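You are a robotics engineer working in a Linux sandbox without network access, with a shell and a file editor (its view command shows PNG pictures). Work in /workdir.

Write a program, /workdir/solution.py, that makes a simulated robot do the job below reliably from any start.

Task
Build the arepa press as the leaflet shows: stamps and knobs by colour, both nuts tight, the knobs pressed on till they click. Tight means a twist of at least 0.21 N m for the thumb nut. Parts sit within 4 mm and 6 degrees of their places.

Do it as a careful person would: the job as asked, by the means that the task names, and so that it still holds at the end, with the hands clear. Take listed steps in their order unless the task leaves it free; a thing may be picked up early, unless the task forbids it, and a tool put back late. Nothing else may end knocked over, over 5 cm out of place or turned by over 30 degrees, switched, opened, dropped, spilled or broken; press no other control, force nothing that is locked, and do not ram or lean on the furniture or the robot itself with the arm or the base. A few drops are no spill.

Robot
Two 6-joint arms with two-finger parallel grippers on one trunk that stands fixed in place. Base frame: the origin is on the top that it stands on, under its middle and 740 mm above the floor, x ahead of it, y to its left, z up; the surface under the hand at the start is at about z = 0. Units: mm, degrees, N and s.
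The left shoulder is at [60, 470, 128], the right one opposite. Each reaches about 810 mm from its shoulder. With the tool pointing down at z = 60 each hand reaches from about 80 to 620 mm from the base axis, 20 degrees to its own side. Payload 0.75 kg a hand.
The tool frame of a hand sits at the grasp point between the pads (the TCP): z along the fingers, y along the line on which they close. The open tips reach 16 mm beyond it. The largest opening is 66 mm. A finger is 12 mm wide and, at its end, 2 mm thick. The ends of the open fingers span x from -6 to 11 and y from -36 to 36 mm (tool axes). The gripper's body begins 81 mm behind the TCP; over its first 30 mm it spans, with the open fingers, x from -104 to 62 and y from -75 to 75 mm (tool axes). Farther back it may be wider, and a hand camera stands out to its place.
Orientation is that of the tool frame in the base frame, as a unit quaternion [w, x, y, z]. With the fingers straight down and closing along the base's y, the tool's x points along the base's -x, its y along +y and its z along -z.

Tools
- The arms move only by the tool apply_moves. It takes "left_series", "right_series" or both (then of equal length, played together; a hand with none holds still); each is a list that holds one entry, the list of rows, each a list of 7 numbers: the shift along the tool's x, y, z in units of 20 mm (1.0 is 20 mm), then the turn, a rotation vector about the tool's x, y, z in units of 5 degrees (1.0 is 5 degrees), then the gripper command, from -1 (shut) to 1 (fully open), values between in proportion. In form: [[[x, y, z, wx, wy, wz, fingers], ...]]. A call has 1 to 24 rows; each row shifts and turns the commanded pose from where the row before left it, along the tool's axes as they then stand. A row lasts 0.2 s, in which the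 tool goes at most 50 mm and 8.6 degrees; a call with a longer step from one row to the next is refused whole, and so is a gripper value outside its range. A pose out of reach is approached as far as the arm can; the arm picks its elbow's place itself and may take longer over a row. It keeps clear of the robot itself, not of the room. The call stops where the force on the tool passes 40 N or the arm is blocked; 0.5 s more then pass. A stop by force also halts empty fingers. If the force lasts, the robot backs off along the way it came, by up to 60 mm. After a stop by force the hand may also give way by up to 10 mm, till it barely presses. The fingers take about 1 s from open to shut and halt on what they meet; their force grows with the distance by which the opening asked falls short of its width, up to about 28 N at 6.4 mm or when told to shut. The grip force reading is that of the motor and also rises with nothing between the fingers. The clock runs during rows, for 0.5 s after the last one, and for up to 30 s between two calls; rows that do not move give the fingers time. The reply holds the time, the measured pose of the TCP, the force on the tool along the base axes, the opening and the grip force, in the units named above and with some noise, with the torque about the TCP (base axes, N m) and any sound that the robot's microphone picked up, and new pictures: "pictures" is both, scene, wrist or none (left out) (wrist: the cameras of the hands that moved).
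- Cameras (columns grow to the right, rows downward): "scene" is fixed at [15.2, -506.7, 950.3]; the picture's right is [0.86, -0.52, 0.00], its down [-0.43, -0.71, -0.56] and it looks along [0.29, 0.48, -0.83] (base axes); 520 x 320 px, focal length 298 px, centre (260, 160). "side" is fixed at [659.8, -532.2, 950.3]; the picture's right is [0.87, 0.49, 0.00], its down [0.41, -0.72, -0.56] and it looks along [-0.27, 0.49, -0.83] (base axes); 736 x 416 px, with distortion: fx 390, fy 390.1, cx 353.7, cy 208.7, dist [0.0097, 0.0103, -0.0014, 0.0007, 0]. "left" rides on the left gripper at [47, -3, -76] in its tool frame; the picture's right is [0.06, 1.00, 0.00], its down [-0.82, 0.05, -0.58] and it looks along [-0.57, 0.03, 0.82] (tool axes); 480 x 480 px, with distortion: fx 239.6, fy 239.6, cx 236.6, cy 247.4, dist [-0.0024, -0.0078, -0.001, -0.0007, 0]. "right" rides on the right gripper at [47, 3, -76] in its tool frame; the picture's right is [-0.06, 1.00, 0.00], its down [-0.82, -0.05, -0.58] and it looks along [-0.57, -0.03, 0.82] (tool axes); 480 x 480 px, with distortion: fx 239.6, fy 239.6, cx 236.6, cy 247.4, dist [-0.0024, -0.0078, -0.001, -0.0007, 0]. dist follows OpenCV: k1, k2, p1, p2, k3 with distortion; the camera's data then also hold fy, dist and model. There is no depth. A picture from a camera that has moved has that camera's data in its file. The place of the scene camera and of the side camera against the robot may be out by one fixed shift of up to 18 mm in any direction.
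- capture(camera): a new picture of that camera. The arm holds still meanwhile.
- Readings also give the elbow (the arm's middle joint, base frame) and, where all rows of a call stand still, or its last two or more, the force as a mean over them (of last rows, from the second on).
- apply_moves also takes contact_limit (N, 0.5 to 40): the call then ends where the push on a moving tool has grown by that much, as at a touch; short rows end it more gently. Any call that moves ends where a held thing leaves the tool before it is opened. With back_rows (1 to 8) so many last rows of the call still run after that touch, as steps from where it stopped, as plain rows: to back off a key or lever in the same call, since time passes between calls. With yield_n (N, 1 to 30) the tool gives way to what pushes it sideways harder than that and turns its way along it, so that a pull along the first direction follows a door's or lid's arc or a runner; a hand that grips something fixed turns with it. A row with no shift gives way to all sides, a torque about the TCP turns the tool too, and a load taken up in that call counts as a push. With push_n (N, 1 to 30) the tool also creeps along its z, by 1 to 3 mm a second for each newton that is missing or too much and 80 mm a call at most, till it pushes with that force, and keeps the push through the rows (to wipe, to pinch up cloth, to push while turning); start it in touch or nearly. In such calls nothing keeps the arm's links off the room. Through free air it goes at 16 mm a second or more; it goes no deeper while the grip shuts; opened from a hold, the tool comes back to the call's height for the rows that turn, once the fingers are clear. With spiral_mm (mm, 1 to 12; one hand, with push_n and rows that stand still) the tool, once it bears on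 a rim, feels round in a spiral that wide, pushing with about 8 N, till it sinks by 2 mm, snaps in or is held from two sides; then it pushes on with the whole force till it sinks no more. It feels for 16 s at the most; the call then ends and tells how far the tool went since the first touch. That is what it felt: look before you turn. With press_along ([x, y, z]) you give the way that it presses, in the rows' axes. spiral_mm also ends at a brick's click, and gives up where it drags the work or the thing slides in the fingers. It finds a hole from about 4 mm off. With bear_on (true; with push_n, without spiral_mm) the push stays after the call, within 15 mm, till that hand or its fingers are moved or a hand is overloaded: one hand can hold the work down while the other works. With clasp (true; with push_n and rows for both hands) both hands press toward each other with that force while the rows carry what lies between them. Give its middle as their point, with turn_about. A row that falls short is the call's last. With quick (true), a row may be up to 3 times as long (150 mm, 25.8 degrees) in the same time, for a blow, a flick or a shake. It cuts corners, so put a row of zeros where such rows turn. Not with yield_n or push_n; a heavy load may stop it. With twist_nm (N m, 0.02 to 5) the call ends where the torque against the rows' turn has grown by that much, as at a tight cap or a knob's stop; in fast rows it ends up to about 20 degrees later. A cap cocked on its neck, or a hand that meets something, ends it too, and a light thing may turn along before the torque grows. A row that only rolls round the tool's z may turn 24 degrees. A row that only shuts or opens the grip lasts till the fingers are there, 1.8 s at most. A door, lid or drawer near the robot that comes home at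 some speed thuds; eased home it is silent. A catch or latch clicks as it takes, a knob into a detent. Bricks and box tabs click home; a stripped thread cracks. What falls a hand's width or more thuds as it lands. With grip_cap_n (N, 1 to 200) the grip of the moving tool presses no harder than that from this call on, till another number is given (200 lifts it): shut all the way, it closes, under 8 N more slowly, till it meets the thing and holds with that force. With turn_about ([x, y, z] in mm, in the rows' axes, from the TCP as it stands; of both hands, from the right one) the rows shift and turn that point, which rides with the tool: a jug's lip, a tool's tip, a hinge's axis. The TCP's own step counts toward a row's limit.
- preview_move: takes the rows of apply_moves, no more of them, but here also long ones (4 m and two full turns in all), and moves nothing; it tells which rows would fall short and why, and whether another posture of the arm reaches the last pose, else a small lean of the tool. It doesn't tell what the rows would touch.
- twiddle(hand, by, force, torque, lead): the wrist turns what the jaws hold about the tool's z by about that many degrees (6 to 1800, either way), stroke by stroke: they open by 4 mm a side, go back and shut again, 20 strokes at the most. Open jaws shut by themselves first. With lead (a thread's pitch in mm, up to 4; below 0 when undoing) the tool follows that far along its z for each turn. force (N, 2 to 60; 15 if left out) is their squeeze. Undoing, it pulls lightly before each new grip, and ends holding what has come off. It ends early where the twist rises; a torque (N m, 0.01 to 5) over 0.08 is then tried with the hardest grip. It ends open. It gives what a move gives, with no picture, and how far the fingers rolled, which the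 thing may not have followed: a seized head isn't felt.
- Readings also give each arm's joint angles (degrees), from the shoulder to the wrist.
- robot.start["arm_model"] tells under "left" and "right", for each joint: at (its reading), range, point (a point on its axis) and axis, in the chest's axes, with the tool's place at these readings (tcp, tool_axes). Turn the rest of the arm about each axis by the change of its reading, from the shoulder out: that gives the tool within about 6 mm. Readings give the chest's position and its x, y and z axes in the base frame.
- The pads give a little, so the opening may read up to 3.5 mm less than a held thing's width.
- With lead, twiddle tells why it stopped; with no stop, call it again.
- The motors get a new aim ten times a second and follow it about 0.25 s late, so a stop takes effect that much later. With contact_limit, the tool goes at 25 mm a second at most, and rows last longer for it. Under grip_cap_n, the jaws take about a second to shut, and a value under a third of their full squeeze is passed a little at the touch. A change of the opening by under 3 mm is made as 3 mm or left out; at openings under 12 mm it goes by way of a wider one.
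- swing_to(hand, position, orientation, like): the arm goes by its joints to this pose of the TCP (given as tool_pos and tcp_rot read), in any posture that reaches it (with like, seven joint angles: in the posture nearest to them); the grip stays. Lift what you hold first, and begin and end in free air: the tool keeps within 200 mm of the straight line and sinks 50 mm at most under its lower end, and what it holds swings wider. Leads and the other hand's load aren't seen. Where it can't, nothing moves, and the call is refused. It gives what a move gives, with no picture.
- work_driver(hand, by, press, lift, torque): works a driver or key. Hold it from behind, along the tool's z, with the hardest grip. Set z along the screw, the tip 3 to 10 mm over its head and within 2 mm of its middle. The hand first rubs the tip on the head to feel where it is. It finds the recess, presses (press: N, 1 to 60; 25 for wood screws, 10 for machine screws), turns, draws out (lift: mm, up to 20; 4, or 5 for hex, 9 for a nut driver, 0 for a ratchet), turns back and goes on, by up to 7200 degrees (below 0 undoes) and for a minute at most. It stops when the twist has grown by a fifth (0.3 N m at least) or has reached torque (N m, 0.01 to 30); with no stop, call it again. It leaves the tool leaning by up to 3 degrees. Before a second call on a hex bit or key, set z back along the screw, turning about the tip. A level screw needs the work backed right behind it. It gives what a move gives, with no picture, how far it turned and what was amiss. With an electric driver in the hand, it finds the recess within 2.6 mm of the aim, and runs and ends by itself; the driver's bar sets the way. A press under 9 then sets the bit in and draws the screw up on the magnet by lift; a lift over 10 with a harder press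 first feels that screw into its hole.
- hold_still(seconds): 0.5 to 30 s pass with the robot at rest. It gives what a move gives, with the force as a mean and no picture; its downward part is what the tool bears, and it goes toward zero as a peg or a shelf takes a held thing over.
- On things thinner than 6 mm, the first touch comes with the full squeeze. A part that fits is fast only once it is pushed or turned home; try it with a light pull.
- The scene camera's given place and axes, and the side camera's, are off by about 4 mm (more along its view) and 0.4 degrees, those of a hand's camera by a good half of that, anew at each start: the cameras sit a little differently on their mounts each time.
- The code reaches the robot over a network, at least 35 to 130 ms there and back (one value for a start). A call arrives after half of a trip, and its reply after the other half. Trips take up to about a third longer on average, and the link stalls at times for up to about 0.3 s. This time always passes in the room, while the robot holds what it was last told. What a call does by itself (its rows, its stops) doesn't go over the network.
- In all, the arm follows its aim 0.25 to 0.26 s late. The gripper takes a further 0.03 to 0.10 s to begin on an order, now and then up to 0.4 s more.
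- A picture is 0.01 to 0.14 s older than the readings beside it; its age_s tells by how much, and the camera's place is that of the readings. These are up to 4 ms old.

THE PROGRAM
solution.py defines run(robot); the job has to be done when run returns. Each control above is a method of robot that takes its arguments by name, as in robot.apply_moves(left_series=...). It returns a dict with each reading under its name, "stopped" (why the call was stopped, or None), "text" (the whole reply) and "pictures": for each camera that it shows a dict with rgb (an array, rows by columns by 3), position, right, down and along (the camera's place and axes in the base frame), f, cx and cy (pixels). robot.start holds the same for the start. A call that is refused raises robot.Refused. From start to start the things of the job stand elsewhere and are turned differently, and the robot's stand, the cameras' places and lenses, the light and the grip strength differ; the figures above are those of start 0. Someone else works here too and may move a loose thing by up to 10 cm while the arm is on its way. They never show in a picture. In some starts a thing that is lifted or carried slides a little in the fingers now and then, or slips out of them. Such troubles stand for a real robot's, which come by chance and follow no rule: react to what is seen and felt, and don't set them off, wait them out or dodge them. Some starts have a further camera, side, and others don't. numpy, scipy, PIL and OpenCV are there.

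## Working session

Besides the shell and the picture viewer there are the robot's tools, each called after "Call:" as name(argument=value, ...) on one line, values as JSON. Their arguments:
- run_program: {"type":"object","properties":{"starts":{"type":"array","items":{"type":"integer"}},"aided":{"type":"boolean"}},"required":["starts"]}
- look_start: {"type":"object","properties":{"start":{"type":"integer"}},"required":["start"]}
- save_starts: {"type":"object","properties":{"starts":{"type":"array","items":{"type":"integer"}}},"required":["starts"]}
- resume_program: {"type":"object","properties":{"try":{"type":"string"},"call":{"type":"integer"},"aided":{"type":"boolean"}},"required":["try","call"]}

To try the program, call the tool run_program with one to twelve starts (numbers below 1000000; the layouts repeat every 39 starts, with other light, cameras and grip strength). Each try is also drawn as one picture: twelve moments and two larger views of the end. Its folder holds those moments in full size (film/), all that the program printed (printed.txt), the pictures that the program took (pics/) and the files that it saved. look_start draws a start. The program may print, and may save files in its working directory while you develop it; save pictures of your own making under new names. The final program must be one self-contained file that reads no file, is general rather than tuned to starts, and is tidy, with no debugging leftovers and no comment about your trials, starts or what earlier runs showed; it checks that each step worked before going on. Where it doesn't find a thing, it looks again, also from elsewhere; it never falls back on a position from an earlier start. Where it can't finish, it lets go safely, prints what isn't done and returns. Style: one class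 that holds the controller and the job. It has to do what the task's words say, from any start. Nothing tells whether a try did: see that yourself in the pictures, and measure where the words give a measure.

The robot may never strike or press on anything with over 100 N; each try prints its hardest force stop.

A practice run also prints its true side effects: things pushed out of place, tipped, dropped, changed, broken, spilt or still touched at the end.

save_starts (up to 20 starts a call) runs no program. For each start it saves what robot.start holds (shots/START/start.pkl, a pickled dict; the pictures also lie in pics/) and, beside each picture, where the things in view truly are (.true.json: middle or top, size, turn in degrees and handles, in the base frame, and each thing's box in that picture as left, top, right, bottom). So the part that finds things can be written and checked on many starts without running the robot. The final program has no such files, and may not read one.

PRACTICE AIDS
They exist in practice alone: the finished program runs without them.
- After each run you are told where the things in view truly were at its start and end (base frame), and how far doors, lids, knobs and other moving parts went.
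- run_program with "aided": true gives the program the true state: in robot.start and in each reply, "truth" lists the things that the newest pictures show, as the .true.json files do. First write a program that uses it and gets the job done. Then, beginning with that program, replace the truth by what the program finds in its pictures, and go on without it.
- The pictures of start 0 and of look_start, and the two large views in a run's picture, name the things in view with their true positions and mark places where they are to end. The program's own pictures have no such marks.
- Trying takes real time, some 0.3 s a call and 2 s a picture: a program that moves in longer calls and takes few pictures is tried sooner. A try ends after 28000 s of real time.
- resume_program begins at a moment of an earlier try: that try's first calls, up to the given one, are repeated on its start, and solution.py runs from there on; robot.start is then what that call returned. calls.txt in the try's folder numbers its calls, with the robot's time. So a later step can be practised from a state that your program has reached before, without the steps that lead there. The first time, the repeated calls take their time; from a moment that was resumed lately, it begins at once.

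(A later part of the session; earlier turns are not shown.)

Call:
run_program(starts=[63,65,71,72,73,74,75,77,78,79,82,83], aided=true)

```text
start 63: the program ran to its end; ended at 1479 s after 679 calls; force stops 0; side effects: none; picture: runs/026_start63/film.png
truly, at the start (base frame, mm): arepa press bed middle [412.0, -78.0, 52.0], turned -82.0 degrees; mould ring middle [654.0, -355.0, 14.0], turned 76.0 degrees; yellow dough stamp middle [190.0, -382.0, 56.0], turned 9.0 degrees; mould ring middle [173.0, 274.0, 14.0], turned -175.0 degrees; red dough stamp middle [400.0, 321.0, 56.0], turned 30.0 degrees; mould ring middle [344.0, -320.0, 14.0], turned 98.0 degrees; green dough stamp middle [343.0, -509.0, 56.0], turned 89.0 degrees; mould ring middle [251.0, 148.0, 14.0], turned -88.0 degrees; blue dough stamp middle [486.0, 279.0, 56.0], turned -144.0 degrees; guide bridge middle [201.0, -64.0, 14.0], turned -60.0 degrees; spacer sleeve middle [553.0, 97.0, 28.0], turned -130.0 degrees; spacer sleeve middle [539.0, -32.0, 28.0], turned -83.0 degrees; yellow palm knob middle [721.0, 264.0, 15.0], turned 32.0 degrees; red palm knob middle [541.0, -509.0, 15.0], turned -171.0 degrees; green palm knob middle [479.0, 193.0, 15.0], turned -45.0 degrees; blue palm knob middle [471.0, -346.0, 15.0], turned -153.0 degrees
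truly, at the end (base frame, mm): arepa press bed middle [412.0, -78.0, 52.0], turned -82.0 degrees; mould ring middle [430.0, -184.0, 29.0], turned -16.0 degrees; yellow dough stamp middle [399.0, 30.0, 71.0], turned -176.0 degrees; mould ring middle [399.0, 30.0, 29.0], turned -168.0 degrees; red dough stamp middle [408.0, -42.0, 71.0], turned -4.0 degrees; mould ring middle [420.0, -113.0, 29.0], turned 130.0 degrees; green dough stamp middle [419.0, -113.0, 71.0], turned 144.0 degrees; mould ring middle [409.0, -43.0, 29.0], turned -87.0 degrees; blue dough stamp middle [430.0, -184.0, 71.0], turned 142.0 degrees; guide bridge middle [414.0, -78.0, 82.0], turned -82.0 degrees; spacer sleeve middle [391.0, 82.0, 48.0], turned -143.0 degrees; spacer sleeve middle [436.0, -238.0, 48.0], turned -75.0 degrees; yellow palm knob middle [399.0, 30.0, 130.0], turned -3.0 degrees; red palm knob middle [408.0, -42.0, 130.0], turned -117.0 degrees; green palm knob middle [419.0, -113.0, 130.0], turned -108.0 degrees; blue palm knob middle [430.0, -184.0, 130.0], turned -117.0 degrees
all steps done

start 65: the program ran to its end; ended at 1460 s after 682 calls; force stops 0; side effects: none; picture: runs/026_start65/film.png
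truly, at the start (base frame, mm): arepa press bed middle [409.0, 1.0, 52.0], turned -96.0 degrees; mould ring middle [259.0, -307.0, 14.0], turned 152.0 degrees; yellow dough stamp middle [164.0, -354.0, 56.0], turned -115.0 degrees; mould ring middle [261.0, 140.0, 14.0], turned -88.0 degrees; red dough stamp middle [119.0, 302.0, 56.0], turned -56.0 degrees; mould ring middle [620.0, -302.0, 14.0], turned 79.0 degrees; green dough stamp middle [361.0, -305.0, 56.0], turned -99.0 degrees; mould ring middle [353.0, 253.0, 14.0], turned 160.0 degrees; blue dough stamp middle [328.0, 350.0, 56.0], turned -57.0 degrees; guide bridge middle [161.0, -93.0, 6.0], turned 94.0 degrees; spacer sleeve middle [522.0, 291.0, 28.0], turned -146.0 degrees; spacer sleeve middle [256.0, -180.0, 28.0], turned -44.0 degrees; yellow palm knob middle [616.0, 244.0, 15.0], turned 28.0 degrees; red palm knob middle [510.0, -338.0, 15.0], turned 74.0 degrees; green palm knob middle [540.0, 124.0, 15.0], turned -74.0 degrees; blue palm knob middle [484.0, -258.0, 15.0], turned 74.0 degrees
truly, at the end (base frame, mm): arepa press bed middle [409.0, 1.0, 52.0], turned -96.0 degrees; mould ring middle [400.0, -106.0, 29.0], turned 147.0 degrees; yellow dough stamp middle [422.0, 108.0, 71.0], turned 96.0 degrees; mould ring middle [414.0, 36.0, 29.0], turned -96.0 degrees; red dough stamp middle [413.0, 36.0, 71.0], turned 174.0 degrees; mould ring middle [408.0, -34.0, 29.0], turned 110.0 degrees; green dough stamp middle [407.0, -34.0, 71.0], turned -78.0 degrees; mould ring middle [422.0, 108.0, 29.0], turned 152.0 degrees; blue dough stamp middle [400.0, -106.0, 71.0], turned -123.0 degrees; guide bridge middle [410.0, 1.0, 82.0], turned 84.0 degrees; spacer sleeve middle [395.0, -159.0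, 48.0], turned -29.0 degrees; yellow palm knob middle [422.0, 108.0, 130.0], turned 10.0 degrees; red palm knob middle [413.0, 36.0, 130.0], turned 101.0 degrees; green palm knob middle [407.0, -34.0, 130.0], turned -34.0 degrees; blue palm knob middle [400.0, -106.0, 130.0], turned 93.0 degrees; thumb nut middle [395.0, -160.0, 97.0], turned 135.0 degrees
all steps done

start 71: the program ran to its end; ended at 1600 s after 742 calls; force stops 2, the hardest at 40 N; side effects: none; picture: runs/026_start71/film.png
truly, at the start (base frame, mm): arepa press bed middle [358.0, -138.0, 52.0], turned -89.0 degrees; mould ring middle [130.0, -69.0, 14.0], turned 112.0 degrees; yellow dough stamp middle [383.0, -441.0, 56.0], turned -91.0 degrees; mould ring middle [234.0, 353.0, 14.0], turned 89.0 degrees; red dough stamp middle [87.0, 224.0, 56.0], turned 112.0 degrees; mould ring middle [231.0, -528.0, 14.0], turned 158.0 degrees; green dough stamp middle [382.0, -523.0, 56.0], turned 83.0 degrees; mould ring middle [237.0, 147.0, 14.0], turned -107.0 degrees; blue dough stamp middle [334.0, 283.0, 56.0], turned 169.0 degrees; guide bridge middle [239.0, -253.0, 15.0], turned -97.0 degrees; spacer sleeve middle [537.0, 254.0, 28.0], turned -137.0 degrees; spacer sleeve middle [465.0, 12.0, 28.0], turned -29.0 degrees; yellow palm knob middle [383.0, 167.0, 15.0], turned -162.0 degrees; red palm knob middle [527.0, -431.0, 15.0], turned -175.0 degrees; green palm knob middle [523.0, 175.0, 15.0], turned -148.0 degrees; blue palm knob middle [501.0, -357.0, 15.0], turned 97.0 degrees
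truly, at the end (base frame, mm): arepa press bed middle [365.0, -139.0, 52.0], turned -86.0 degrees; mould ring middle [364.0, -102.0, 29.0], turned 86.0 degrees; yellow dough stamp middle [359.0, -30.0, 71.0], turned -37.0 degrees; mould ring middle [359.0, -31.0, 29.0], turned -9.0 degrees; red dough stamp middle [365.0, -102.0, 71.0], turned 72.0 degrees; mould ring middle [369.0, -175.0, 29.0], turned -123.0 degrees; green dough stamp middle [370.0, -174.0, 71.0], turned 140.0 degrees; mould ring middle [374.0, -246.0, 29.0], turned -136.0 degrees; blue dough stamp middle [374.0, -246.0, 71.0], turned 65.0 degrees; guide bridge middle [367.0, -138.0, 82.0], turned -86.0 degrees; spacer sleeve middle [355.0, 24.0, 48.0], turned -166.0 degrees; spacer sleeve middle [378.0, -299.0, 48.0], turned -30.0 degrees; yellow palm knob middle [359.0, -30.0, 130.0], turned -178.0 degrees; red palm knob middle [365.0, -102.0, 130.0], turned -128.0 degrees; green palm knob middle [370.0, -174.0, 130.0], turned 144.0 degrees; blue palm knob middle [374.0, -246.0, 130.0], turned 116.0 degrees
all steps done

start 72: the program ran to its end; ended at 1427 s after 667 calls; force stops 0; side effects: none; picture: runs/026_start72/film.png
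truly, at the start (base frame, mm): arepa press bed middle [368.0, -70.0, 52.0], turned -90.0 degrees; mould ring middle [352.0, -309.0, 14.0], turned -73.0 degrees; yellow dough stamp middle [279.0, -425.0, 56.0], turned -110.0 degrees; mould ring middle [407.0, 248.0, 14.0], turned 175.0 degrees; red dough stamp middle [111.0, 227.0, 56.0], turned -110.0 degrees; mould ring middle [37.0, -314.0, 14.0], turned -17.0 degrees; green dough stamp middle [407.0, -437.0, 56.0], turned -96.0 degrees; mould ring middle [510.0, 231.0, 14.0], turned 88.0 degrees; blue dough stamp middle [291.0, 365.0, 56.0], turned -118.0 degrees; guide bridge middle [278.0, -94.0, 6.0], turned -91.0 degrees; spacer sleeve middle [180.0, 147.0, 28.0], turned 130.0 degrees; spacer sleeve middle [284.0, -312.0, 28.0], turned -91.0 degrees; yellow palm knob middle [321.0, 210.0, 15.0], turned -44.0 degrees; red palm knob middle [440.0, -332.0, 15.0], turned 20.0 degrees; green palm knob middle [474.0, 158.0, 15.0], turned -83.0 degrees; blue palm knob middle [481.0, -232.0, 15.0], turned 63.0 degrees
truly, at the end (base frame, mm): arepa press bed middle [368.0, -70.0, 52.0], turned -90.0 degrees; mould ring middle [370.0, -107.0, 29.0], turned -52.0 degrees; yellow dough stamp middle [370.0, 38.0, 71.0], turned -2.0 degrees; mould ring middle [369.0, 38.0, 29.0], turned 155.0 degrees; red dough stamp middle [370.0, -33.0, 71.0], turned -91.0 degrees; mould ring middle [370.0, -178.0, 29.0], turned 67.0 degrees; green dough stamp middle [370.0, -106.0, 71.0], turned -52.0 degrees; mould ring middle [370.0, -33.0, 29.0], turned 59.0 degrees; blue dough stamp middle [369.0, -177.0, 71.0], turned 132.0 degrees; guide bridge middle [370.0, -69.0, 82.0], turned -90.0 degrees; spacer sleeve middle [370.0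, 93.0, 48.0], turned 121.0 degrees; spacer sleeve middle [370.0, -231.0, 48.0], turned -55.0 degrees; yellow palm knob middle [370.0, 38.0, 130.0], turned -51.0 degrees; red palm knob middle [370.0, -33.0, 130.0], turned 54.0 degrees; green palm knob middle [370.0, -106.0, 130.0], turned -146.0 degrees; blue palm knob middle [369.0, -177.0, 130.0], turned 77.0 degrees
all steps done

start 73: the program ran to its end; ended at 1564 s after 738 calls; force stops 0; side effects: none; picture: runs/026_start73/film.png
truly, at the start (base frame, mm): arepa press bed middle [412.0, -32.0, 52.0], turned -87.0 degrees; mould ring middle [486.0, -423.0, 14.0], turned -12.0 degrees; yellow dough stamp middle [285.0, -332.0, 56.0], turned -122.0 degrees; mould ring middle [296.0, 344.0, 14.0], turned 1.0 degrees; red dough stamp middle [278.0, 240.0, 56.0], turned -109.0 degrees; mould ring middle [240.0, -419.0, 14.0], turned -147.0 degrees; green dough stamp middle [342.0, -416.0, 56.0], turned -53.0 degrees; mould ring middle [136.0, 138.0, 14.0], turned -147.0 degrees; blue dough stamp middle [391.0, 435.0, 56.0], turned 116.0 degrees; guide bridge middle [202.0, -115.0, 9.0], turned 51.0 degrees; spacer sleeve middle [365.0, 205.0, 28.0], turned 106.0 degrees; spacer sleeve middle [572.0, 44.0, 28.0], turned -80.0 degrees; yellow palm knob middle [404.0, 270.0, 15.0], turned -99.0 degrees; red palm knob middle [532.0, -341.0, 15.0], turned -141.0 degrees; green palm knob middle [498.0, 290.0, 15.0], turned -42.0 degrees; blue palm knob middle [395.0, -312.0, 15.0], turned -79.0 degrees
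truly, at the end (base frame, mm): arepa press bed middle [412.0, -32.0, 52.0], turned -87.0 degrees; mould ring middle [420.0, -140.0, 29.0], turned 40.0 degrees; yellow dough stamp middle [409.0, 76.0, 71.0], turned -39.0 degrees; mould ring middle [409.0, 75.0, 29.0], turned -15.0 degrees; red dough stamp middle [413.0, 3.0, 71.0], turned -115.0 degrees; mould ring middle [416.0, -68.0, 29.0], turned -104.0 degrees; green dough stamp middle [416.0, -68.0, 71.0], turned -18.0 degrees; mould ring middle [413.0, 3.0, 29.0], turned -129.0 degrees; blue dough stamp middle [420.0, -140.0, 71.0], turned -8.0 degrees; guide bridge middle [414.0, -32.0, 82.0], turned 93.0 degrees; spacer sleeve middle [407.0, 129.0, 48.0], turned 79.0 degrees; spacer sleeve middle [422.0, -194.0, 48.0], turned -106.0 degrees; yellow palm knob middle [409.0, 76.0, 130.0], turned -120.0 degrees; red palm knob middle [413.0, 3.0, 130.0], turned -103.0 degrees; green palm knob middle [416.0, -68.0, 130.0], turned -113.0 degrees; blue palm knob middle [420.0, -140.0, 130.0], turned -59.0 degrees
all steps done

start 74: the program ran to its end; ended at 1482 s after 682 calls; force stops 0; side effects: none; picture: runs/026_start74/film.png
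truly, at the start (base frame, mm): arepa press bed middle [431.0, -107.0, 52.0], turned -82.0 degrees; mould ring middle [152.0, -88.0, 14.0], turned 38.0 degrees; yellow dough stamp middle [457.0, -565.0, 56.0], turned -109.0 degrees; mould ring middle [132.0, 37.0, 14.0], turned -21.0 degrees; red dough stamp middle [161.0, 145.0, 56.0], turned 128.0 degrees; mould ring middle [468.0, -461.0, 14.0], turned -176.0 degrees; green dough stamp middle [408.0, -387.0, 56.0], turned 171.0 degrees; mould ring middle [309.0, 158.0, 14.0], turned 81.0 degrees; blue dough stamp middle [401.0, 211.0, 56.0], turned -30.0 degrees; guide bridge middle [302.0, -153.0, 18.0], turned -90.0 degrees; spacer sleeve middle [576.0, 289.0, 28.0], turned -61.0 degrees; spacer sleeve middle [384.0, -483.0, 28.0], turned 143.0 degrees; yellow palm knob middle [511.0, 238.0, 15.0], turned 156.0 degrees; red palm knob middle [588.0, -473.0, 15.0], turned 167.0 degrees; green palm knob middle [536.0, 122.0, 15.0], turned -94.0 degrees; blue palm knob middle [489.0, -335.0, 15.0], turned -111.0 degrees
truly, at the end (base frame, mm): arepa press bed middle [431.0, -107.0, 52.0], turned -82.0 degrees; mould ring middle [438.0, -143.0, 29.0], turned 33.0 degrees; yellow dough stamp middle [419.0, 2.0, 71.0], turned -44.0 degrees; mould ring middle [429.0, -70.0, 29.0], turned -60.0 degrees; red dough stamp middle [429.0, -70.0, 71.0], turned 95.0 degrees; mould ring middle [448.0, -213.0, 29.0], turned -112.0 degrees; green dough stamp middle [438.0, -142.0, 71.0], turned -160.0 degrees; mould ring middle [419.0, 1.0, 29.0], turned 43.0 degrees; blue dough stamp middle [448.0, -213.0, 71.0], turned -103.0 degrees; guide bridge middle [433.0, -106.0, 82.0], turned -82.0 degrees; spacer sleeve middle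 [411.0, 54.0, 48.0], turned -91.0 degrees; spacer sleeve middle [455.0, -267.0, 48.0], turned -155.0 degrees; yellow palm knob middle [419.0, 2.0, 130.0], turned 131.0 degrees; red palm knob middle [429.0, -70.0, 130.0], turned -144.0 degrees; green palm knob middle [438.0, -142.0, 130.0], turned -169.0 degrees; blue palm knob middle [448.0, -213.0, 130.0], turned -140.0 degrees
all steps done

start 75: the program ran to its end; ended at 1485 s after 688 calls; force stops 0; side effects: none; picture: runs/026_start75/film.png
truly, at the start (base frame, mm): arepa press bed middle [418.0, -20.0, 52.0], turned -90.0 degrees; mould ring middle [641.0, -316.0, 14.0], turned -151.0 degrees; yellow dough stamp middle [215.0, -368.0, 56.0], turned 61.0 degrees; mould ring middle [485.0, 405.0, 14.0], turned 120.0 degrees; red dough stamp middle [354.0, 245.0, 56.0], turned -133.0 degrees; mould ring middle [301.0, -225.0, 14.0], turned 119.0 degrees; green dough stamp middle [454.0, -309.0, 56.0], turned 29.0 degrees; mould ring middle [473.0, 252.0, 14.0], turned -5.0 degrees; blue dough stamp middle [377.0, 365.0, 56.0], turned -64.0 degrees; guide bridge middle [208.0, 29.0, 6.0], turned -86.0 degrees; spacer sleeve middle [255.0, 274.0, 28.0], turned -145.0 degrees; spacer sleeve middle [370.0, -443.0, 28.0], turned 53.0 degrees; yellow palm knob middle [566.0, 292.0, 15.0], turned 85.0 degrees; red palm knob middle [563.0, -365.0, 15.0], turned -1.0 degrees; green palm knob middle [536.0, 177.0, 15.0], turned 138.0 degrees; blue palm knob middle [536.0, -243.0, 15.0], turned 39.0 degrees
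truly, at the end (base frame, mm): arepa press bed middle [418.0, -20.0, 52.0], turned -90.0 degrees; mould ring middle [420.0, -128.0, 29.0], turned 132.0 degrees; yellow dough stamp middle [420.0, 88.0, 71.0], turned 129.0 degrees; mould ring middle [420.0, 87.0, 29.0], turned 66.0 degrees; red dough stamp middle [420.0, 16.0, 71.0], turned -148.0 degrees; mould ring middle [420.0, -56.0, 29.0], turned 125.0 degrees; green dough stamp middle [420.0, -56.0, 71.0], turned 57.0 degrees; mould ring middle [421.0, 15.0, 29.0], turned -44.0 degrees; blue dough stamp middle [420.0, -128.0, 71.0], turned -76.0 degrees; guide bridge middle [420.0, -20.0, 82.0], turned -90.0 degrees; spacer sleeve middle [420.0, 142.0, 48.0], turned -175.0 degrees; spacer sleeve middle [420.0, -182.0, 48.0], turned 117.0 degrees; yellow palm knob middle [420.0, 88.0, 130.0], turned 57.0 degrees; red palm knob middle [420.0, 16.0, 130.0], turned 41.0 degrees; green palm knob middle [420.0, -56.0, 130.0], turned 38.0 degrees; blue palm knob middle [420.0, -128.0, 130.0], turned 56.0 degrees
all steps done

start 77: the program ran to its end; ended at 1452 s after 684 calls; force stops 0; side effects: none; picture: runs/026_start77/film.png
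truly, at the start (base frame, mm): arepa press bed middle [403.0, -79.0, 52.0], turned -88.0 degrees; mould ring middle [209.0, -410.0, 14.0], turned -83.0 degrees; yellow dough stamp middle [344.0, -324.0, 56.0], turned 143.0 degrees; mould ring middle [169.0, 313.0, 14.0], turned 26.0 degrees; red dough stamp middle [217.0, 155.0, 56.0], turned 4.0 degrees; mould ring middle [204.0, -215.0, 14.0], turned 70.0 degrees; green dough stamp middle [315.0, -500.0, 56.0], turned -67.0 degrees; mould ring middle [204.0, -134.0, 14.0], turned -89.0 degrees; blue dough stamp middle [450.0, 172.0, 56.0], turned -113.0 degrees; guide bridge middle [291.0, -67.0, 18.0], turned -86.0 degrees; spacer sleeve middle [282.0, 251.0, 28.0], turned 177.0 degrees; spacer sleeve middle [465.0, -509.0, 28.0], turned -179.0 degrees; yellow palm knob middle [412.0, 256.0, 15.0], turned 166.0 degrees; red palm knob middle [523.0, -347.0, 15.0], turned -179.0 degrees; green palm knob middle [532.0, 123.0, 15.0], turned 87.0 degrees; blue palm knob middle [426.0, -368.0, 15.0], turned 2.0 degrees
truly, at the end (base frame, mm): arepa press bed middle [403.0, -79.0, 52.0], turned -88.0 degrees; mould ring middle [411.0, -186.0, 29.0], turned 53.0 degrees; yellow dough stamp middle [401.0, 30.0, 71.0], turned 169.0 degrees; mould ring middle [401.0, 30.0, 29.0], turned 29.0 degrees; red dough stamp middle [404.0, -43.0, 71.0], turned 0.0 degrees; mould ring middle [407.0, -115.0, 29.0], turned 72.0 degrees; green dough stamp middle [407.0, -115.0, 71.0], turned -11.0 degrees; mould ring middle [404.0, -43.0, 29.0], turned -106.0 degrees; blue dough stamp middle [411.0, -186.0, 71.0], turned 177.0 degrees; guide bridge middle [406.0, -79.0, 82.0], turned -88.0 degrees; spacer sleeve middle [399.0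, 84.0, 48.0], turned 157.0 degrees; spacer sleeve middle [412.0, -240.0, 48.0], turned -94.0 degrees; yellow palm knob middle [401.0, 30.0, 130.0], turned 145.0 degrees; red palm knob middle [404.0, -43.0, 130.0], turned -154.0 degrees; green palm knob middle [407.0, -115.0, 130.0], turned 20.0 degrees; blue palm knob middle [411.0, -186.0, 130.0], turned 26.0 degrees
all steps done

start 78: the program ran to its end; ended at 1455 s after 707 calls; force stops 0; side effects: none; picture: runs/026_start78/film.png
truly, at the start (base frame, mm): arepa press bed middle [387.0, 14.0, 52.0], turned -90.0 degrees; mould ring middle [194.0, -387.0, 14.0], turned 111.0 degrees; yellow dough stamp middle [322.0, -366.0, 56.0], turned -45.0 degrees; mould ring middle [150.0, 39.0, 14.0], turned -46.0 degrees; red dough stamp middle [308.0, 297.0, 56.0], turned 58.0 degrees; mould ring middle [445.0, -293.0, 14.0], turned 0.0 degrees; green dough stamp middle [327.0, -489.0, 56.0], turned 97.0 degrees; mould ring middle [233.0, 400.0, 14.0], turned 136.0 degrees; blue dough stamp middle [328.0, 387.0, 56.0], turned 92.0 degrees; guide bridge middle [286.0, -50.0, 18.0], turned -90.0 degrees; spacer sleeve middle [641.0, 242.0, 28.0], turned 8.0 degrees; spacer sleeve middle [575.0, -190.0, 28.0], turned -130.0 degrees; yellow palm knob middle [602.0, 321.0, 15.0], turned -96.0 degrees; red palm knob middle [496.0, -386.0, 15.0], turned 80.0 degrees; green palm knob middle [486.0, 279.0, 15.0], turned 55.0 degrees; blue palm knob middle [579.0, -280.0, 15.0], turned 172.0 degrees
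truly, at the end (base frame, mm): arepa press bed middle [387.0, 14.0, 52.0], turned -90.0 degrees; mould ring middle [389.0, -95.0, 29.0], turned -110.0 degrees; yellow dough stamp middle [389.0, 121.0, 71.0], turned 30.0 degrees; mould ring middle [390.0, 50.0, 29.0], turned -19.0 degrees; red dough stamp middle [390.0, 49.0, 71.0], turned 41.0 degrees; mould ring middle [389.0, -22.0, 29.0], turned 27.0 degrees; green dough stamp middle [389.0, -22.0, 71.0], turned 156.0 degrees; mould ring middle [389.0, 121.0, 29.0], turned 112.0 degrees; blue dough stamp middle [389.0, -94.0, 71.0], turned 3.0 degrees; guide bridge middle [390.0, 13.0, 82.0], turned -90.0 degrees; spacer sleeve middle [389.0, 175.0, 48.0], turned -2.0 degrees; spacer sleeve middle [391.0, -148.0, 48.0], turned -99.0 degrees; yellow palm knob middle [389.0, 121.0, 130.0], turned -125.0 degrees; red palm knob middle [390.0, 49.0, 130.0], turned 123.0 degrees; green palm knob middle [389.0, -22.0, 130.0], turned 20.0 degrees; blue palm knob middle [389.0, -94.0, 130.0], turned -160.0 degrees
Trouble: the stamp slipped out of the fingers
all steps done

start 79: the program ran to its end; ended at 1555 s after 732 calls; force stops 0; side effects: none; picture: runs/026_start79/film.png
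truly, at the start (base frame, mm): arepa press bed middle [418.0, -20.0, 52.0], turned -90.0 degrees; mould ring middle [559.0, -152.0, 14.0], turned 22.0 degrees; yellow dough stamp middle [213.0, -396.0, 56.0], turned 93.0 degrees; mould ring middle [177.0, 205.0, 14.0], turned 3.0 degrees; red dough stamp middle [332.0, 325.0, 56.0], turned -118.0 degrees; mould ring middle [214.0, -310.0, 14.0], turned 74.0 degrees; green dough stamp middle [381.0, -319.0, 56.0], turned 171.0 degrees; mould ring middle [625.0, 319.0, 14.0], turned -79.0 degrees; blue dough stamp middle [518.0, 381.0, 56.0], turned 7.0 degrees; guide bridge middle [271.0, -42.0, 18.0], turned -108.0 degrees; spacer sleeve middle [554.0, 240.0, 28.0], turned -123.0 degrees; spacer sleeve middle [533.0, 37.0, 28.0], turned -171.0 degrees; yellow palm knob middle [438.0, 229.0, 15.0], turned 103.0 degrees; red palm knob middle [565.0, -318.0, 15.0], turned 81.0 degrees; green palm knob middle [500.0, 235.0, 15.0], turned -90.0 degrees; blue palm knob middle [481.0, -288.0, 15.0], turned 118.0 degrees
truly, at the end (base frame, mm): arepa press bed middle [418.0, -20.0, 52.0], turned -90.0 degrees; mould ring middle [420.0, -56.0, 29.0], turned 37.0 degrees; yellow dough stamp middle [420.0, 88.0, 71.0], turned -58.0 degrees; mould ring middle [420.0, 16.0, 29.0], turned 16.0 degrees; red dough stamp middle [420.0, 16.0, 71.0], turned -142.0 degrees; mould ring middle [421.0, -128.0, 29.0], turned 92.0 degrees; green dough stamp middle [420.0, -56.0, 71.0], turned -167.0 degrees; mould ring middle [420.0, 87.0, 29.0], turned -20.0 degrees; blue dough stamp middle [421.0, -128.0, 71.0], turned -86.0 degrees; guide bridge middle [421.0, -20.0, 82.0], turned -90.0 degrees; spacer sleeve middle [420.0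, 142.0, 48.0], turned -158.0 degrees; spacer sleeve middle [420.0, -181.0, 48.0], turned 171.0 degrees; yellow palm knob middle [420.0, 88.0, 130.0], turned 102.0 degrees; red palm knob middle [420.0, 16.0, 130.0], turned 115.0 degrees; green palm knob middle [420.0, -56.0, 130.0], turned -163.0 degrees; blue palm knob middle [421.0, -128.0, 130.0], turned 136.0 degrees
all steps done

start 82: the program ran to its end; ended at 1689 s after 791 calls; force stops 3, the hardest at 40 N; side effects: none; picture: runs/026_start82/film.png
truly, at the start (base frame, mm): arepa press bed middle [418.0, -120.0, 52.0], turned -90.0 degrees; mould ring middle [331.0, -559.0, 14.0], turned 178.0 degrees; yellow dough stamp middle [205.0, -412.0, 56.0], turned -1.0 degrees; mould ring middle [310.0, 38.0, 14.0], turned -105.0 degrees; red dough stamp middle [389.0, 313.0, 56.0], turned -49.0 degrees; mould ring middle [312.0, -269.0, 14.0], turned -23.0 degrees; green dough stamp middle [359.0, -447.0, 56.0], turned -4.0 degrees; mould ring middle [537.0, 29.0, 14.0], turned -32.0 degrees; blue dough stamp middle [353.0, 206.0, 56.0], turned 88.0 degrees; guide bridge middle [150.0, 22.0, 6.0], turned 109.0 degrees; spacer sleeve middle [631.0, 139.0, 28.0], turned -10.0 degrees; spacer sleeve middle [177.0, -196.0, 28.0], turned 113.0 degrees; yellow palm knob middle [474.0, 111.0, 15.0], turned -14.0 degrees; red palm knob middle [440.0, -451.0, 15.0], turned -28.0 degrees; green palm knob middle [560.0, 137.0, 15.0], turned 18.0 degrees; blue palm knob middle [629.0, -410.0, 15.0], turned -158.0 degrees
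truly, at the end (base frame, mm): arepa press bed middle [417.0, -119.0, 52.0], turned -89.0 degrees; mould ring middle [420.0, -227.0, 29.0], turned -116.0 degrees; yellow dough stamp middle [417.0, -10.0, 71.0], turned -137.0 degrees; mould ring middle [418.0, -11.0, 29.0], turned -115.0 degrees; red dough stamp middle [418.0, -83.0, 71.0], turned -110.0 degrees; mould ring middle [420.0, -156.0, 29.0], turned -2.0 degrees; green dough stamp middle [419.0, -155.0, 71.0], turned 31.0 degrees; mould ring middle [419.0, -84.0, 29.0], turned -65.0 degrees; blue dough stamp middle [420.0, -227.0, 71.0], turned 32.0 degrees; guide bridge middle [419.0, -119.0, 82.0], turned 91.0 degrees; spacer sleeve middle [417.0, 43.0, 48.0], turned -29.0 degrees; spacer sleeve middle [421.0, -281.0, 48.0], turned 122.0 degrees; yellow palm knob middle [417.0, -10.0, 130.0], turned -10.0 degrees; red palm knob middle [418.0, -83.0, 130.0], turned 15.0 degrees; green palm knob middle [419.0, -155.0, 130.0], turned -48.0 degrees; blue palm knob middle [420.0, -227.0, 130.0], turned -158.0 degrees
all steps done

start 83: the program ran to its end; ended at 1509 s after 715 calls; force stops 0; side effects: none; picture: runs/026_start83/film.png
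truly, at the start (base frame, mm): arepa press bed middle [424.0, -95.0, 52.0], turned -93.0 degrees; mould ring middle [672.0, -392.0, 14.0], turned -11.0 degrees; yellow dough stamp middle [189.0, -395.0, 56.0], turned 156.0 degrees; mould ring middle [405.0, 174.0, 14.0], turned -122.0 degrees; red dough stamp middle [311.0, 177.0, 56.0], turned -56.0 degrees; mould ring middle [313.0, -353.0, 14.0], turned 59.0 degrees; green dough stamp middle [449.0, -530.0, 56.0], turned -57.0 degrees; mould ring middle [182.0, 149.0, 14.0], turned 176.0 degrees; blue dough stamp middle [381.0, 282.0, 56.0], turned -98.0 degrees; guide bridge middle [212.0, -78.0, 6.0], turned -79.0 degrees; spacer sleeve middle [485.0, 303.0, 28.0], turned 30.0 degrees; spacer sleeve middle [301.0, -509.0, 28.0], turned -91.0 degrees; yellow palm knob middle [531.0, 234.0, 15.0], turned -159.0 degrees; red palm knob middle [547.0, -372.0, 15.0], turned 177.0 degrees; green palm knob middle [545.0, 87.0, 15.0], turned -27.0 degrees; blue palm knob middle [303.0, -258.0, 15.0], turned 11.0 degrees
truly, at the end (base frame, mm): arepa press bed middle [424.0, -95.0, 52.0], turned -92.0 degrees; mould ring middle [422.0, -203.0, 29.0], turned -69.0 degrees; yellow dough stamp middle [431.0, 13.0, 71.0], turned 31.0 degrees; mould ring middle [431.0, 13.0, 29.0], turned -159.0 degrees; red dough stamp middle [428.0, -59.0, 71.0], turned -87.0 degrees; mould ring middle [425.0, -132.0, 29.0], turned 90.0 degrees; green dough stamp middle [425.0, -131.0, 71.0], turned -5.0 degrees; mould ring middle [428.0, -59.0, 29.0], turned 148.0 degrees; blue dough stamp middle [421.0, -203.0, 71.0], turned -160.0 degrees; guide bridge middle [425.0, -96.0, 82.0], turned -92.0 degrees; spacer sleeve middle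 [433.0, 67.0, 48.0], turned -9.0 degrees; spacer sleeve middle [419.0, -256.0, 48.0], turned -5.0 degrees; yellow palm knob middle [431.0, 13.0, 130.0], turned 177.0 degrees; red palm knob middle [428.0, -59.0, 130.0], turned -145.0 degrees; green palm knob middle [425.0, -131.0, 130.0], turned -52.0 degrees; blue palm knob middle [421.0, -203.0, 130.0], turned -23.0 degrees
all steps done
```

```bash
cd /workdir; ./sm 026 6 | grep -v "^..:  insp 0"; for s in 71 82; do for n in $(grep "passed its limit" runs/026_start$s/notes.txt | awk '{print $2}'); do echo "-- $s $n"; ./ln 026_start$s $((n-3)) $((n)) | grep -v '!!' | cut -c1-80; ./lg 026_start$s $((n-1)) $n; done; done
```

```text
71:  439 the force on the tool passed its limit at 40 N (the readings are ; 454 the force on the tool passed its limit at 40 N (the readings are ; 614 BED MOVED [ 6.4 -1.3 0.3] 3.16; insp 0 spir 1 plans 22
72:  529 right hand out of reach: the arm can't take that pose from this p; insp 0 spir 1 plans 21
73:  insp 1 spir 2 plans 23
78:  230 the held thing left the tool; 230 TROUBLE the stamp slipped out of the fingers; insp 1 spir 0 plans 21
79:  insp 1 spir 2 plans 22
82:  441 the force on the tool passed its limit at 40 N (the readings are ; 469 the force on the tool passed its limit at 40 N (the readings are ; 484 the force on the tool passed its limit at 40 N (the readings are ; 771 BED MOVED [-2.1 0.9 0.5] 0.76; insp 1 spir 1 plans 22
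-- 71 439
 436 came down [0.1 0.2 2.9]
438 r 2 d 0 0 0 0 0 0 |p 360.5 22.3 115.2 |F 10 14 11 |o 30 |j 58 48 36 1 91 -166 
439 r 20 d 0 0 1 0 0 166 |p 358.7 17.4 114.4 |F -11 -18 -5 |o 30 |j 58 48 36 1 93 -52 twist_nm=0.25 STOP
-- 71 454
 451 twist 0.12 -16.13
 452 twist 0.07 -13.32
 453 twist 0.07 -10.49
453 r 2 d 0 0 0 0 0 3 |p 356.6 17.6 114.2 |F -6 -6 1 |o 29 |j 58 47 38 1 92 -10 
454 r 21 d 0 0 1 0 0 175 |p 356.2 24.5 113.9 |F -15 -25 -8 |o 28 |j 59 47 38 1 90 154 twist_nm=0.25 STOP
-- 82 441
 438 came down [ 0.2 -0.1 -0.5]
440 l 2 d 0 0 0 0 0 0 |p 420.3 39.0 113.1 |F -18 20 0 |o 29 |j 49 48 37 3 95 166 
441 l 20 d 0 0 1 0 0 166 |p 413.8 41.7 112.4 |F -9 12 -1 |o 28 |j 49 48 36 3 97 56 twist_nm=0.25 STOP
-- 82 469
 466 came down [ 1.6 -0.2 2.4]
468 l 2 d 0 0 0 0 0 0 |p 418.4 38.8 118.8 |F 13 -17 11 |o 29 |j 49 46 39 3 94 166 
469 l 20 d 0 0 1 0 0 166 |p 412.2 43.4 118.5 |F 9 -11 6 |o 28 |j 49 46 40 3 95 43 twist_nm=0.25 STOP
-- 82 484
 481 twist 0.05 -7.15
 482 twist 0.02 -4.63
 483 twist 0.1 -1.29
483 l 2 d 0 0 0 0 0 3 |p 414.0 46.5 118.1 |F -18 21 -6 |o 28 |j 49 46 40 3 95 1 
484 l 20 d 0 0 1 0 0 167 |p 421.4 42.2 117.9 |F 3 -4 2 |o 28 |j 49 46 40 3 93 -134 twist_nm=0.25 STOP
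```

```bash
cd /workdir && ./lg 026_start72 526 531; grep "529 " runs/026_start72/notes.txt | cut -c1-250; grep -h " twist " runs/02[456]*/notes.txt | awk '{printf "%s ", $3} $3>0.38 && p>0.38 {printf "| "; p=0; next} {p=$3}' | cut -c1-1500; grep -h "came down" runs/02[456]*/notes.txt | sed 's/.*\[//; s/\]//' | python -c "
import sys,numpy as np
A=np.loadtxt(sys.stdin); print(len(A),np.percentile(np.hypot(A[:,0],A[:,1]),[50,90,99,100]),np.percentile(A[:,2],[0,1,10,50,90,100]))"; grep -h " stroke " runs/02[456]*/notes.txt | awk '{print $6}' | sort -n | head -8 | tr '\n' ' '; grep -h " risen " runs/02[456]*/notes.txt | awk '{print $3}' | sort -n | head -8 | tr '\n' ' '
```

```text
526 r 20 d 0 0 1 0 0 166 |p 371.8 -234.1 111.1 |F -1 -1 1 |o 28 |j 38 10 100 -2 71 28 twist_nm=0.25 STOP
527 r 2 d 0 0 0 0 0 3 |p 371.7 -234.1 111.1 |F 5 3 5 |o 28 |j 38 10 100 -3 71 28 
528 r 2 d 0 0 0 0 0 3 |p 371.8 -234.0 111.1 |F 4 2 2 |o 28 |j 38 10 100 -3 71 30 
529 r 2 d 0 0 0 0 0 0 |p 371.8 -234.1 111.1 |F -2 -2 -2 |o 44 |j 38 10 100 -3 71 30 
530 r 2 d -1 -1 -26 -0 -1 0 |p 371.3 -234.8 125.3 |F 1 -1 -9 |o 44 |j 38 10 98 -3 75 30 
531 r 1 d 0 0 0 0 0 0 |p 371.3 -234.8 125.4 |F 0 -0 -9 |o 44 |j 38 10 97 -3 75 30 
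   !! 529 apply_moves right hand out of reach, approached as far as the arm can: row 1 (row 1: the arm can't take that pose from this posture; short by 0.0 mm and 3.0 degrees)
0.07 0.08 0.1 0.02 0.06 0.02 0.07 0.11 0.1 0.12 0.09 0.12 0.09 0.07 0.37 0.48 0.61 | 0.32 0.5 0.6 | 0.31 0.39 0.35 0.23 0.25 0.18 0.2 0.34 0.49 0.51 | 0.22 0.61 0.6 | 0.45 0.46 | 0.47 0.5 | 0.28 0.42 0.48 | 0.18 0.48 0.55 | 0.25 0.53 0.63 | 0.55 0.51 | 0.23 0.53 0.59 | 0.15 0.26 0.28 0.34 0.41 0.45 | 0.37 0.57 0.59 | 0.31 0.59 0.7 | 0.44 0.6 | 0.33 0.46 0.56 | 0.34 0.55 0.57 | 0.29 0.48 0.59 | 0.25 0.52 0.57 | 0.55 0.6 | 0.38 0.55 0.62 | 0.24 0.56 0.63 | 0.33 0.55 0.68 | 0.44 0.69 | 0.3 0.52 0.68 | 0.11 0.08 0.37 0.6 0.72 | 0.18 0.54 0.65 | 0.26 0.58 0.62 | 0.38 0.51 0.34 0.47 0.57 | 0.04 0.07 0.03 0.08 0.05 0.06 0.07 0.06 0.04 0.07 0.07 0.12 0.07 0.07 0.11 0.11 0.13 0.1 0.12 0.27 0.58 0.63 | 0.16 0.12 0.39 0.56 | 0.23 0.44 0.65 | 0.47 0.79 | 0.21 0.26 0.37 0.36 0.49 0.51 | 0.21 0.53 0.66 | 0.5 0.65 | 0.35 0.5 0.61 | 0.57 0.61 | 0.37 0.53 0.47 | 0.37 0.57 0.58 | 0.23 0.59 0.64 | 0.43 0.54 | 0.42 0.56 | 0.4 0.59 | 0.36 0.55 0.61 | 0.1 0.1 0.1 0.06 0.13 0.1 0.05 0.08 0.05 0.11 0.05 0.06 0.06 0.1 0.08 0.06 0.08 0.09 0.08 0.05 0.07 0.07 0.09 0.07 0.07 0.05 0.02 0.1 0.07 0.1 0.07 0.07 0.09 0.1 0.07 0.05 0.09 0.09 0.04 0.08 0.39 0.52 | 0.32 0.57 0.57 | 0.39 0.49 | 0.28 0.55 0.7 | 
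449 [0.72801099 1.43178211 2.13468127 2.44131112] [-3.9   -2.604 -1.5    0.     2.     3.   ]
89.86 91.09 91.27 91.93 92.33 92.48 92.68 92.88 100.52 101.95 102.09 102.69 102.98 103.02 103.45 103.67 
```

View /workdir/runs/026_start71/film.png

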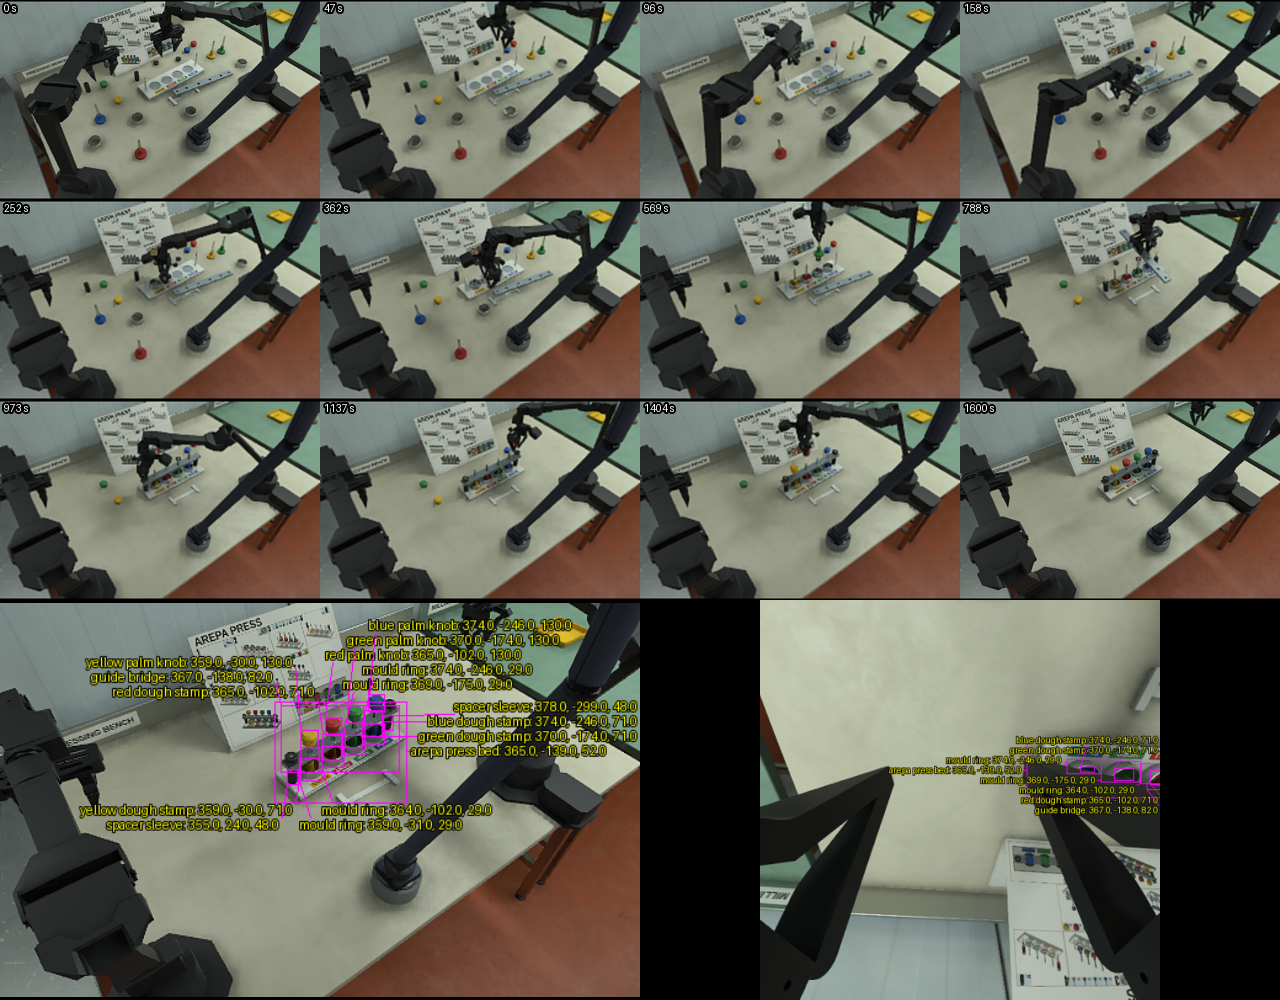

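```bash
cd /workdir && W=70 ./nt 026_start71 12 13 | grep " nut \|stroke\|came\|bed\|sunk\|spiral" | tr '\n' ';'; echo; W=70 ./nt 026_start71 11 12 | grep " nut \|bed" | tr '\n' ';'
```

```text
 491 PLAN nut None 162.0 [ 472.5 -262.5 0. ] 0 right 0 0.1 True; 504 bed 99 0.94 [ 0.2 -1.6 1.2 0.2 -0. 0.3]; 509 sunk [-0.6 -1. 95.9] [-8.3, -4.6, 4.9]; 515 nut 100 0.63 [161.6 -0.2 95.9]; 517 nut 95 0.8 [163.2 -0.9 96.5]; 520 came down [0.5 1. 0.2]; 523 stroke 328.73 28.5 False 99.5; 527 nut 94 0.82 [163.1 -0.6 95.8]; 530 came down [0.5 0.6 1.2]; 533 stroke 329.01 30.0 False 100.41; 537 nut 94 0.74 [162.7 -0.6 94.8]; 540 came down [-0.1 -0.1 0.8]; 543 stroke 328.74 29.2 False 98.52; 547 nut 96 0.79 [163. -0.1 94.1]; 551 came down [-0.7 0.2 -1.6]; 555 stroke 330.59 27.8 False 95.01; 559 nut 95 0.8 [163.3 2.4 93.3]; 563 came down [-1. 2. -0.7]; 567 stroke 330.49 28.0 False 96.0; 571 nut 93 0.8 [163. 6.6 92.1]; 575 came down [-0.3 1.2 -0.9]; 581 stroke 336.48 26.5 False 95.63; 585 nut 92 0.82 [163. 12.5 91.4]; 589 came down [-0.7 0.3 -0.4]; 595 stroke 210.49 28.0 True 97.44; 600 nut 192 0.69 [162.6 15.2 90.4];
 366 PLAN nut None -162.0 [ 515.2 -138. 0. ] 0 right 15 3.5 True; 377 bed 21 1.0 [-0.3 0.6 -1.4 -0. -0. -0.2]; 379 bed 162 1.0 [ 0.4 0.3 0.3 -0.1 0.1 0. ]; 381 bed 21 0.95 [-0.4 0.7 -1.8 -0. -0. -0.2]; 391 nut 97 0.77 [-162.7 -0.2 96.2]; 393 nut 96 0.73 [-161.1 -0.1 96.8]; 403 nut 101 0.73 [-160.9 0. 96.2]; 413 nut 99 0.77 [-161.1 -0. 95.2]; 422 nut 99 0.73 [-161.3 -0. 94.5]; 433 nut 101 0.71 [-161.4 0.3 93.5]; 463 nut 92 0.77 [-160.8 -2.6 92.5]; 475 nut 98 0.7 [-161. -2.5 91.6]; 490 nut 193 0.65 [-161.2 -3.3 90.6];
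```

```bash
cd /workdir && ./lg 026_start71 539 545; echo; ./lg 026_start71 562 583; grep -h " nut [0-9]" runs/02[456]*/notes.txt | awk '$3>150' | sed 's/.*\[//; s/\]//' | awk '{printf "%.0f,%.0f,%.1f  ", ($1>0?$1-162:$1+162),$2,$3}'
```

```text
539 r 8 d -8 -0 0 -1 -1 1 |p 362.6 -300.2 132.5 |F 0 -0 4 |o 44 |j 29 -0 109 1 69 -166 
540 r 8 d 0 -0 15 -1 -3 0 |p 362.4 -300.0 116.0 |F -2 -2 2 |o 44 |j 29 2 109 1 70 -166 
541 r 2 d 0 0 0 0 0 0 |p 362.4 -300.6 115.2 |F -8 -4 -0 |o 30 |j 29 2 109 1 70 -166 
542 r 20 d 0 0 1 0 0 164 |p 362.4 -300.7 114.7 |F -3 -4 4 |o 30 |j 29 2 109 1 70 -3 twist_nm=0.25 
543 r 20 d 0 0 1 0 0 166 |p 362.5 -300.4 113.9 |F -3 -4 5 |o 29 |j 29 2 109 1 69 163 twist_nm=0.25 
544 r 2 d 0 0 0 0 0 0 |p 362.5 -300.4 113.9 |F 0 -0 0 |o 44 |j 29 2 109 1 69 163 
545 r 3 d 6 3 -30 0 2 -2 |p 367.9 -298.7 128.3 |F -2 -1 -8 |o 44 |j 28 2 106 2 72 160 

562 r 8 d -1 0 0 0 -0 0 |p 366.1 -300.4 130.5 |F 2 0 6 |o 44 |j 28 0 109 1 69 -166 
563 r 8 d 0 -0 15 -1 -3 0 |p 364.6 -298.4 112.9 |F -7 -4 0 |o 44 |j 29 3 109 1 69 -166 
564 r 1 d 7 -1 -2 1 1 -2 |p 367.3 -296.6 113.0 |F -10 -6 0 |o 44 |j 28 4 108 2 69 -168 
565 r 2 d 0 0 0 0 0 0 |p 370.8 -299.7 112.8 |F -6 -6 0 |o 28 |j 28 4 108 1 69 -168 
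566 r 20 d 0 0 1 0 0 166 |p 362.7 -303.1 111.9 |F -19 -12 8 |o 28 |j 28 4 108 2 71 -3 twist_nm=0.25 
567 r 20 d 0 0 1 0 0 166 |p 374.4 -296.9 111.2 |F 2 -1 -2 |o 28 |j 28 4 108 2 68 163 twist_nm=0.25 
568 r 2 d 0 0 0 0 0 0 |p 373.0 -296.5 111.0 |F 0 -1 -1 |o 44 |j 28 4 108 2 68 163 
569 r 2 d 8 3 -26 0 2 -2 |p 378.1 -294.7 127.3 |F -2 -1 -7 |o 44 |j 28 4 105 3 72 161 
570 r 16 d 0 0 0 0 0 -329 |p 379.0 -294.6 128.6 |F 1 1 -5 |o 44 |j 28 4 104 3 72 -168 
571 r 1 d 0 0 0 0 0 0 |p 379.0 -294.6 128.6 |F 1 1 -6 |o 44 |j 28 4 104 3 72 -168 
572 r 8 d -6 4 11 -1 1 -0 |p 377.5 -298.4 130.9 |F 1 -1 5 |o 44 |j 28 2 107 2 69 -168 
573 r 8 d -7 0 1 -1 -1 2 |p 371.6 -299.8 129.7 |F 2 1 6 |o 44 |j 28 1 108 1 69 -166 
574 r 8 d -1 1 0 0 -0 -0 |p 370.6 -299.8 130.1 |F 3 -0 6 |o 44 |j 28 1 108 1 69 -166 
575 r 8 d 0 -0 16 -1 -3 0 |p 369.6 -298.9 111.6 |F -6 -3 0 |o 44 |j 28 4 108 1 69 -165 
576 r 1 d 8 -2 -3 1 1 -1 |p 374.1 -297.0 112.5 |F -12 -5 -2 |o 44 |j 28 4 107 2 69 -168 
577 r 2 d 0 0 0 0 0 0 |p 375.8 -299.0 112.5 |F -6 -4 1 |o 28 |j 28 4 107 2 69 -168 
578 r 20 d 0 0 1 0 0 165 |p 368.8 -303.9 111.4 |F -14 -11 12 |o 26 |j 27 4 107 2 71 -3 twist_nm=0.25 
579 r 20 d 0 0 1 0 0 166 |p 381.0 -295.4 110.8 |F 8 4 -0 |o 26 |j 28 5 107 2 68 163 twist_nm=0.25 
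580 r 2 d 0 0 0 0 0 3 |p 381.2 -295.7 110.8 |F 3 1 -2 |o 26 |j 28 5 107 2 68 166 
581 r 2 d 0 0 0 0 0 3 |p 381.4 -295.9 110.8 |F 4 1 -3 |o 26 |j 28 5 107 2 68 169 
582 r 2 d 0 0 0 0 0 0 |p 381.4 -295.9 110.8 |F 1 0 1 |o 44 |j 28 5 107 2 68 169 
583 r 2 d 11 4 -27 0 2 -2 |p 387.2 -294.0 128.3 |F -2 -0 -9 |o 44 |j 27 5 103 2 72 167 
-1,-0,89.6  -0,0,90.5  -1,-0,89.9  0,1,87.8  -0,1,88.6  -1,1,89.0  0,0,89.4  -0,1,88.6  0,-0,88.9  -1,0,88.5  -0,-0,89.2  -1,0,88.9  -1,-2,88.4  -1,0,89.0  0,0,89.1  -1,1,89.5  -0,-0,89.5  -0,0,88.4  -0,-0,88.7  -0,1,89.3  -0,-0,88.2  -0,0,89.6  -0,1,88.4  -1,0,89.5  -0,0,89.1  -1,1,88.6  -0,0,88.7  -0,0,89.1  -0,-0,89.9  -1,0,88.8  1,-3,90.6  1,15,90.4  -1,-0,87.6  -0,0,88.0  -1,0,87.9  -1,0,90.7  -0,0,89.5  0,0,88.5  -0,0,89.3  -1,-0,89.6  -0,0,88.4  -1,0,88.2  -0,0,88.0  -1,-0,89.7  -0,0,88.1  -1,1,89.2  -2,-2,89.7  -1,1,89.3  -0,-0,90.0  -0,0,89.2  
```

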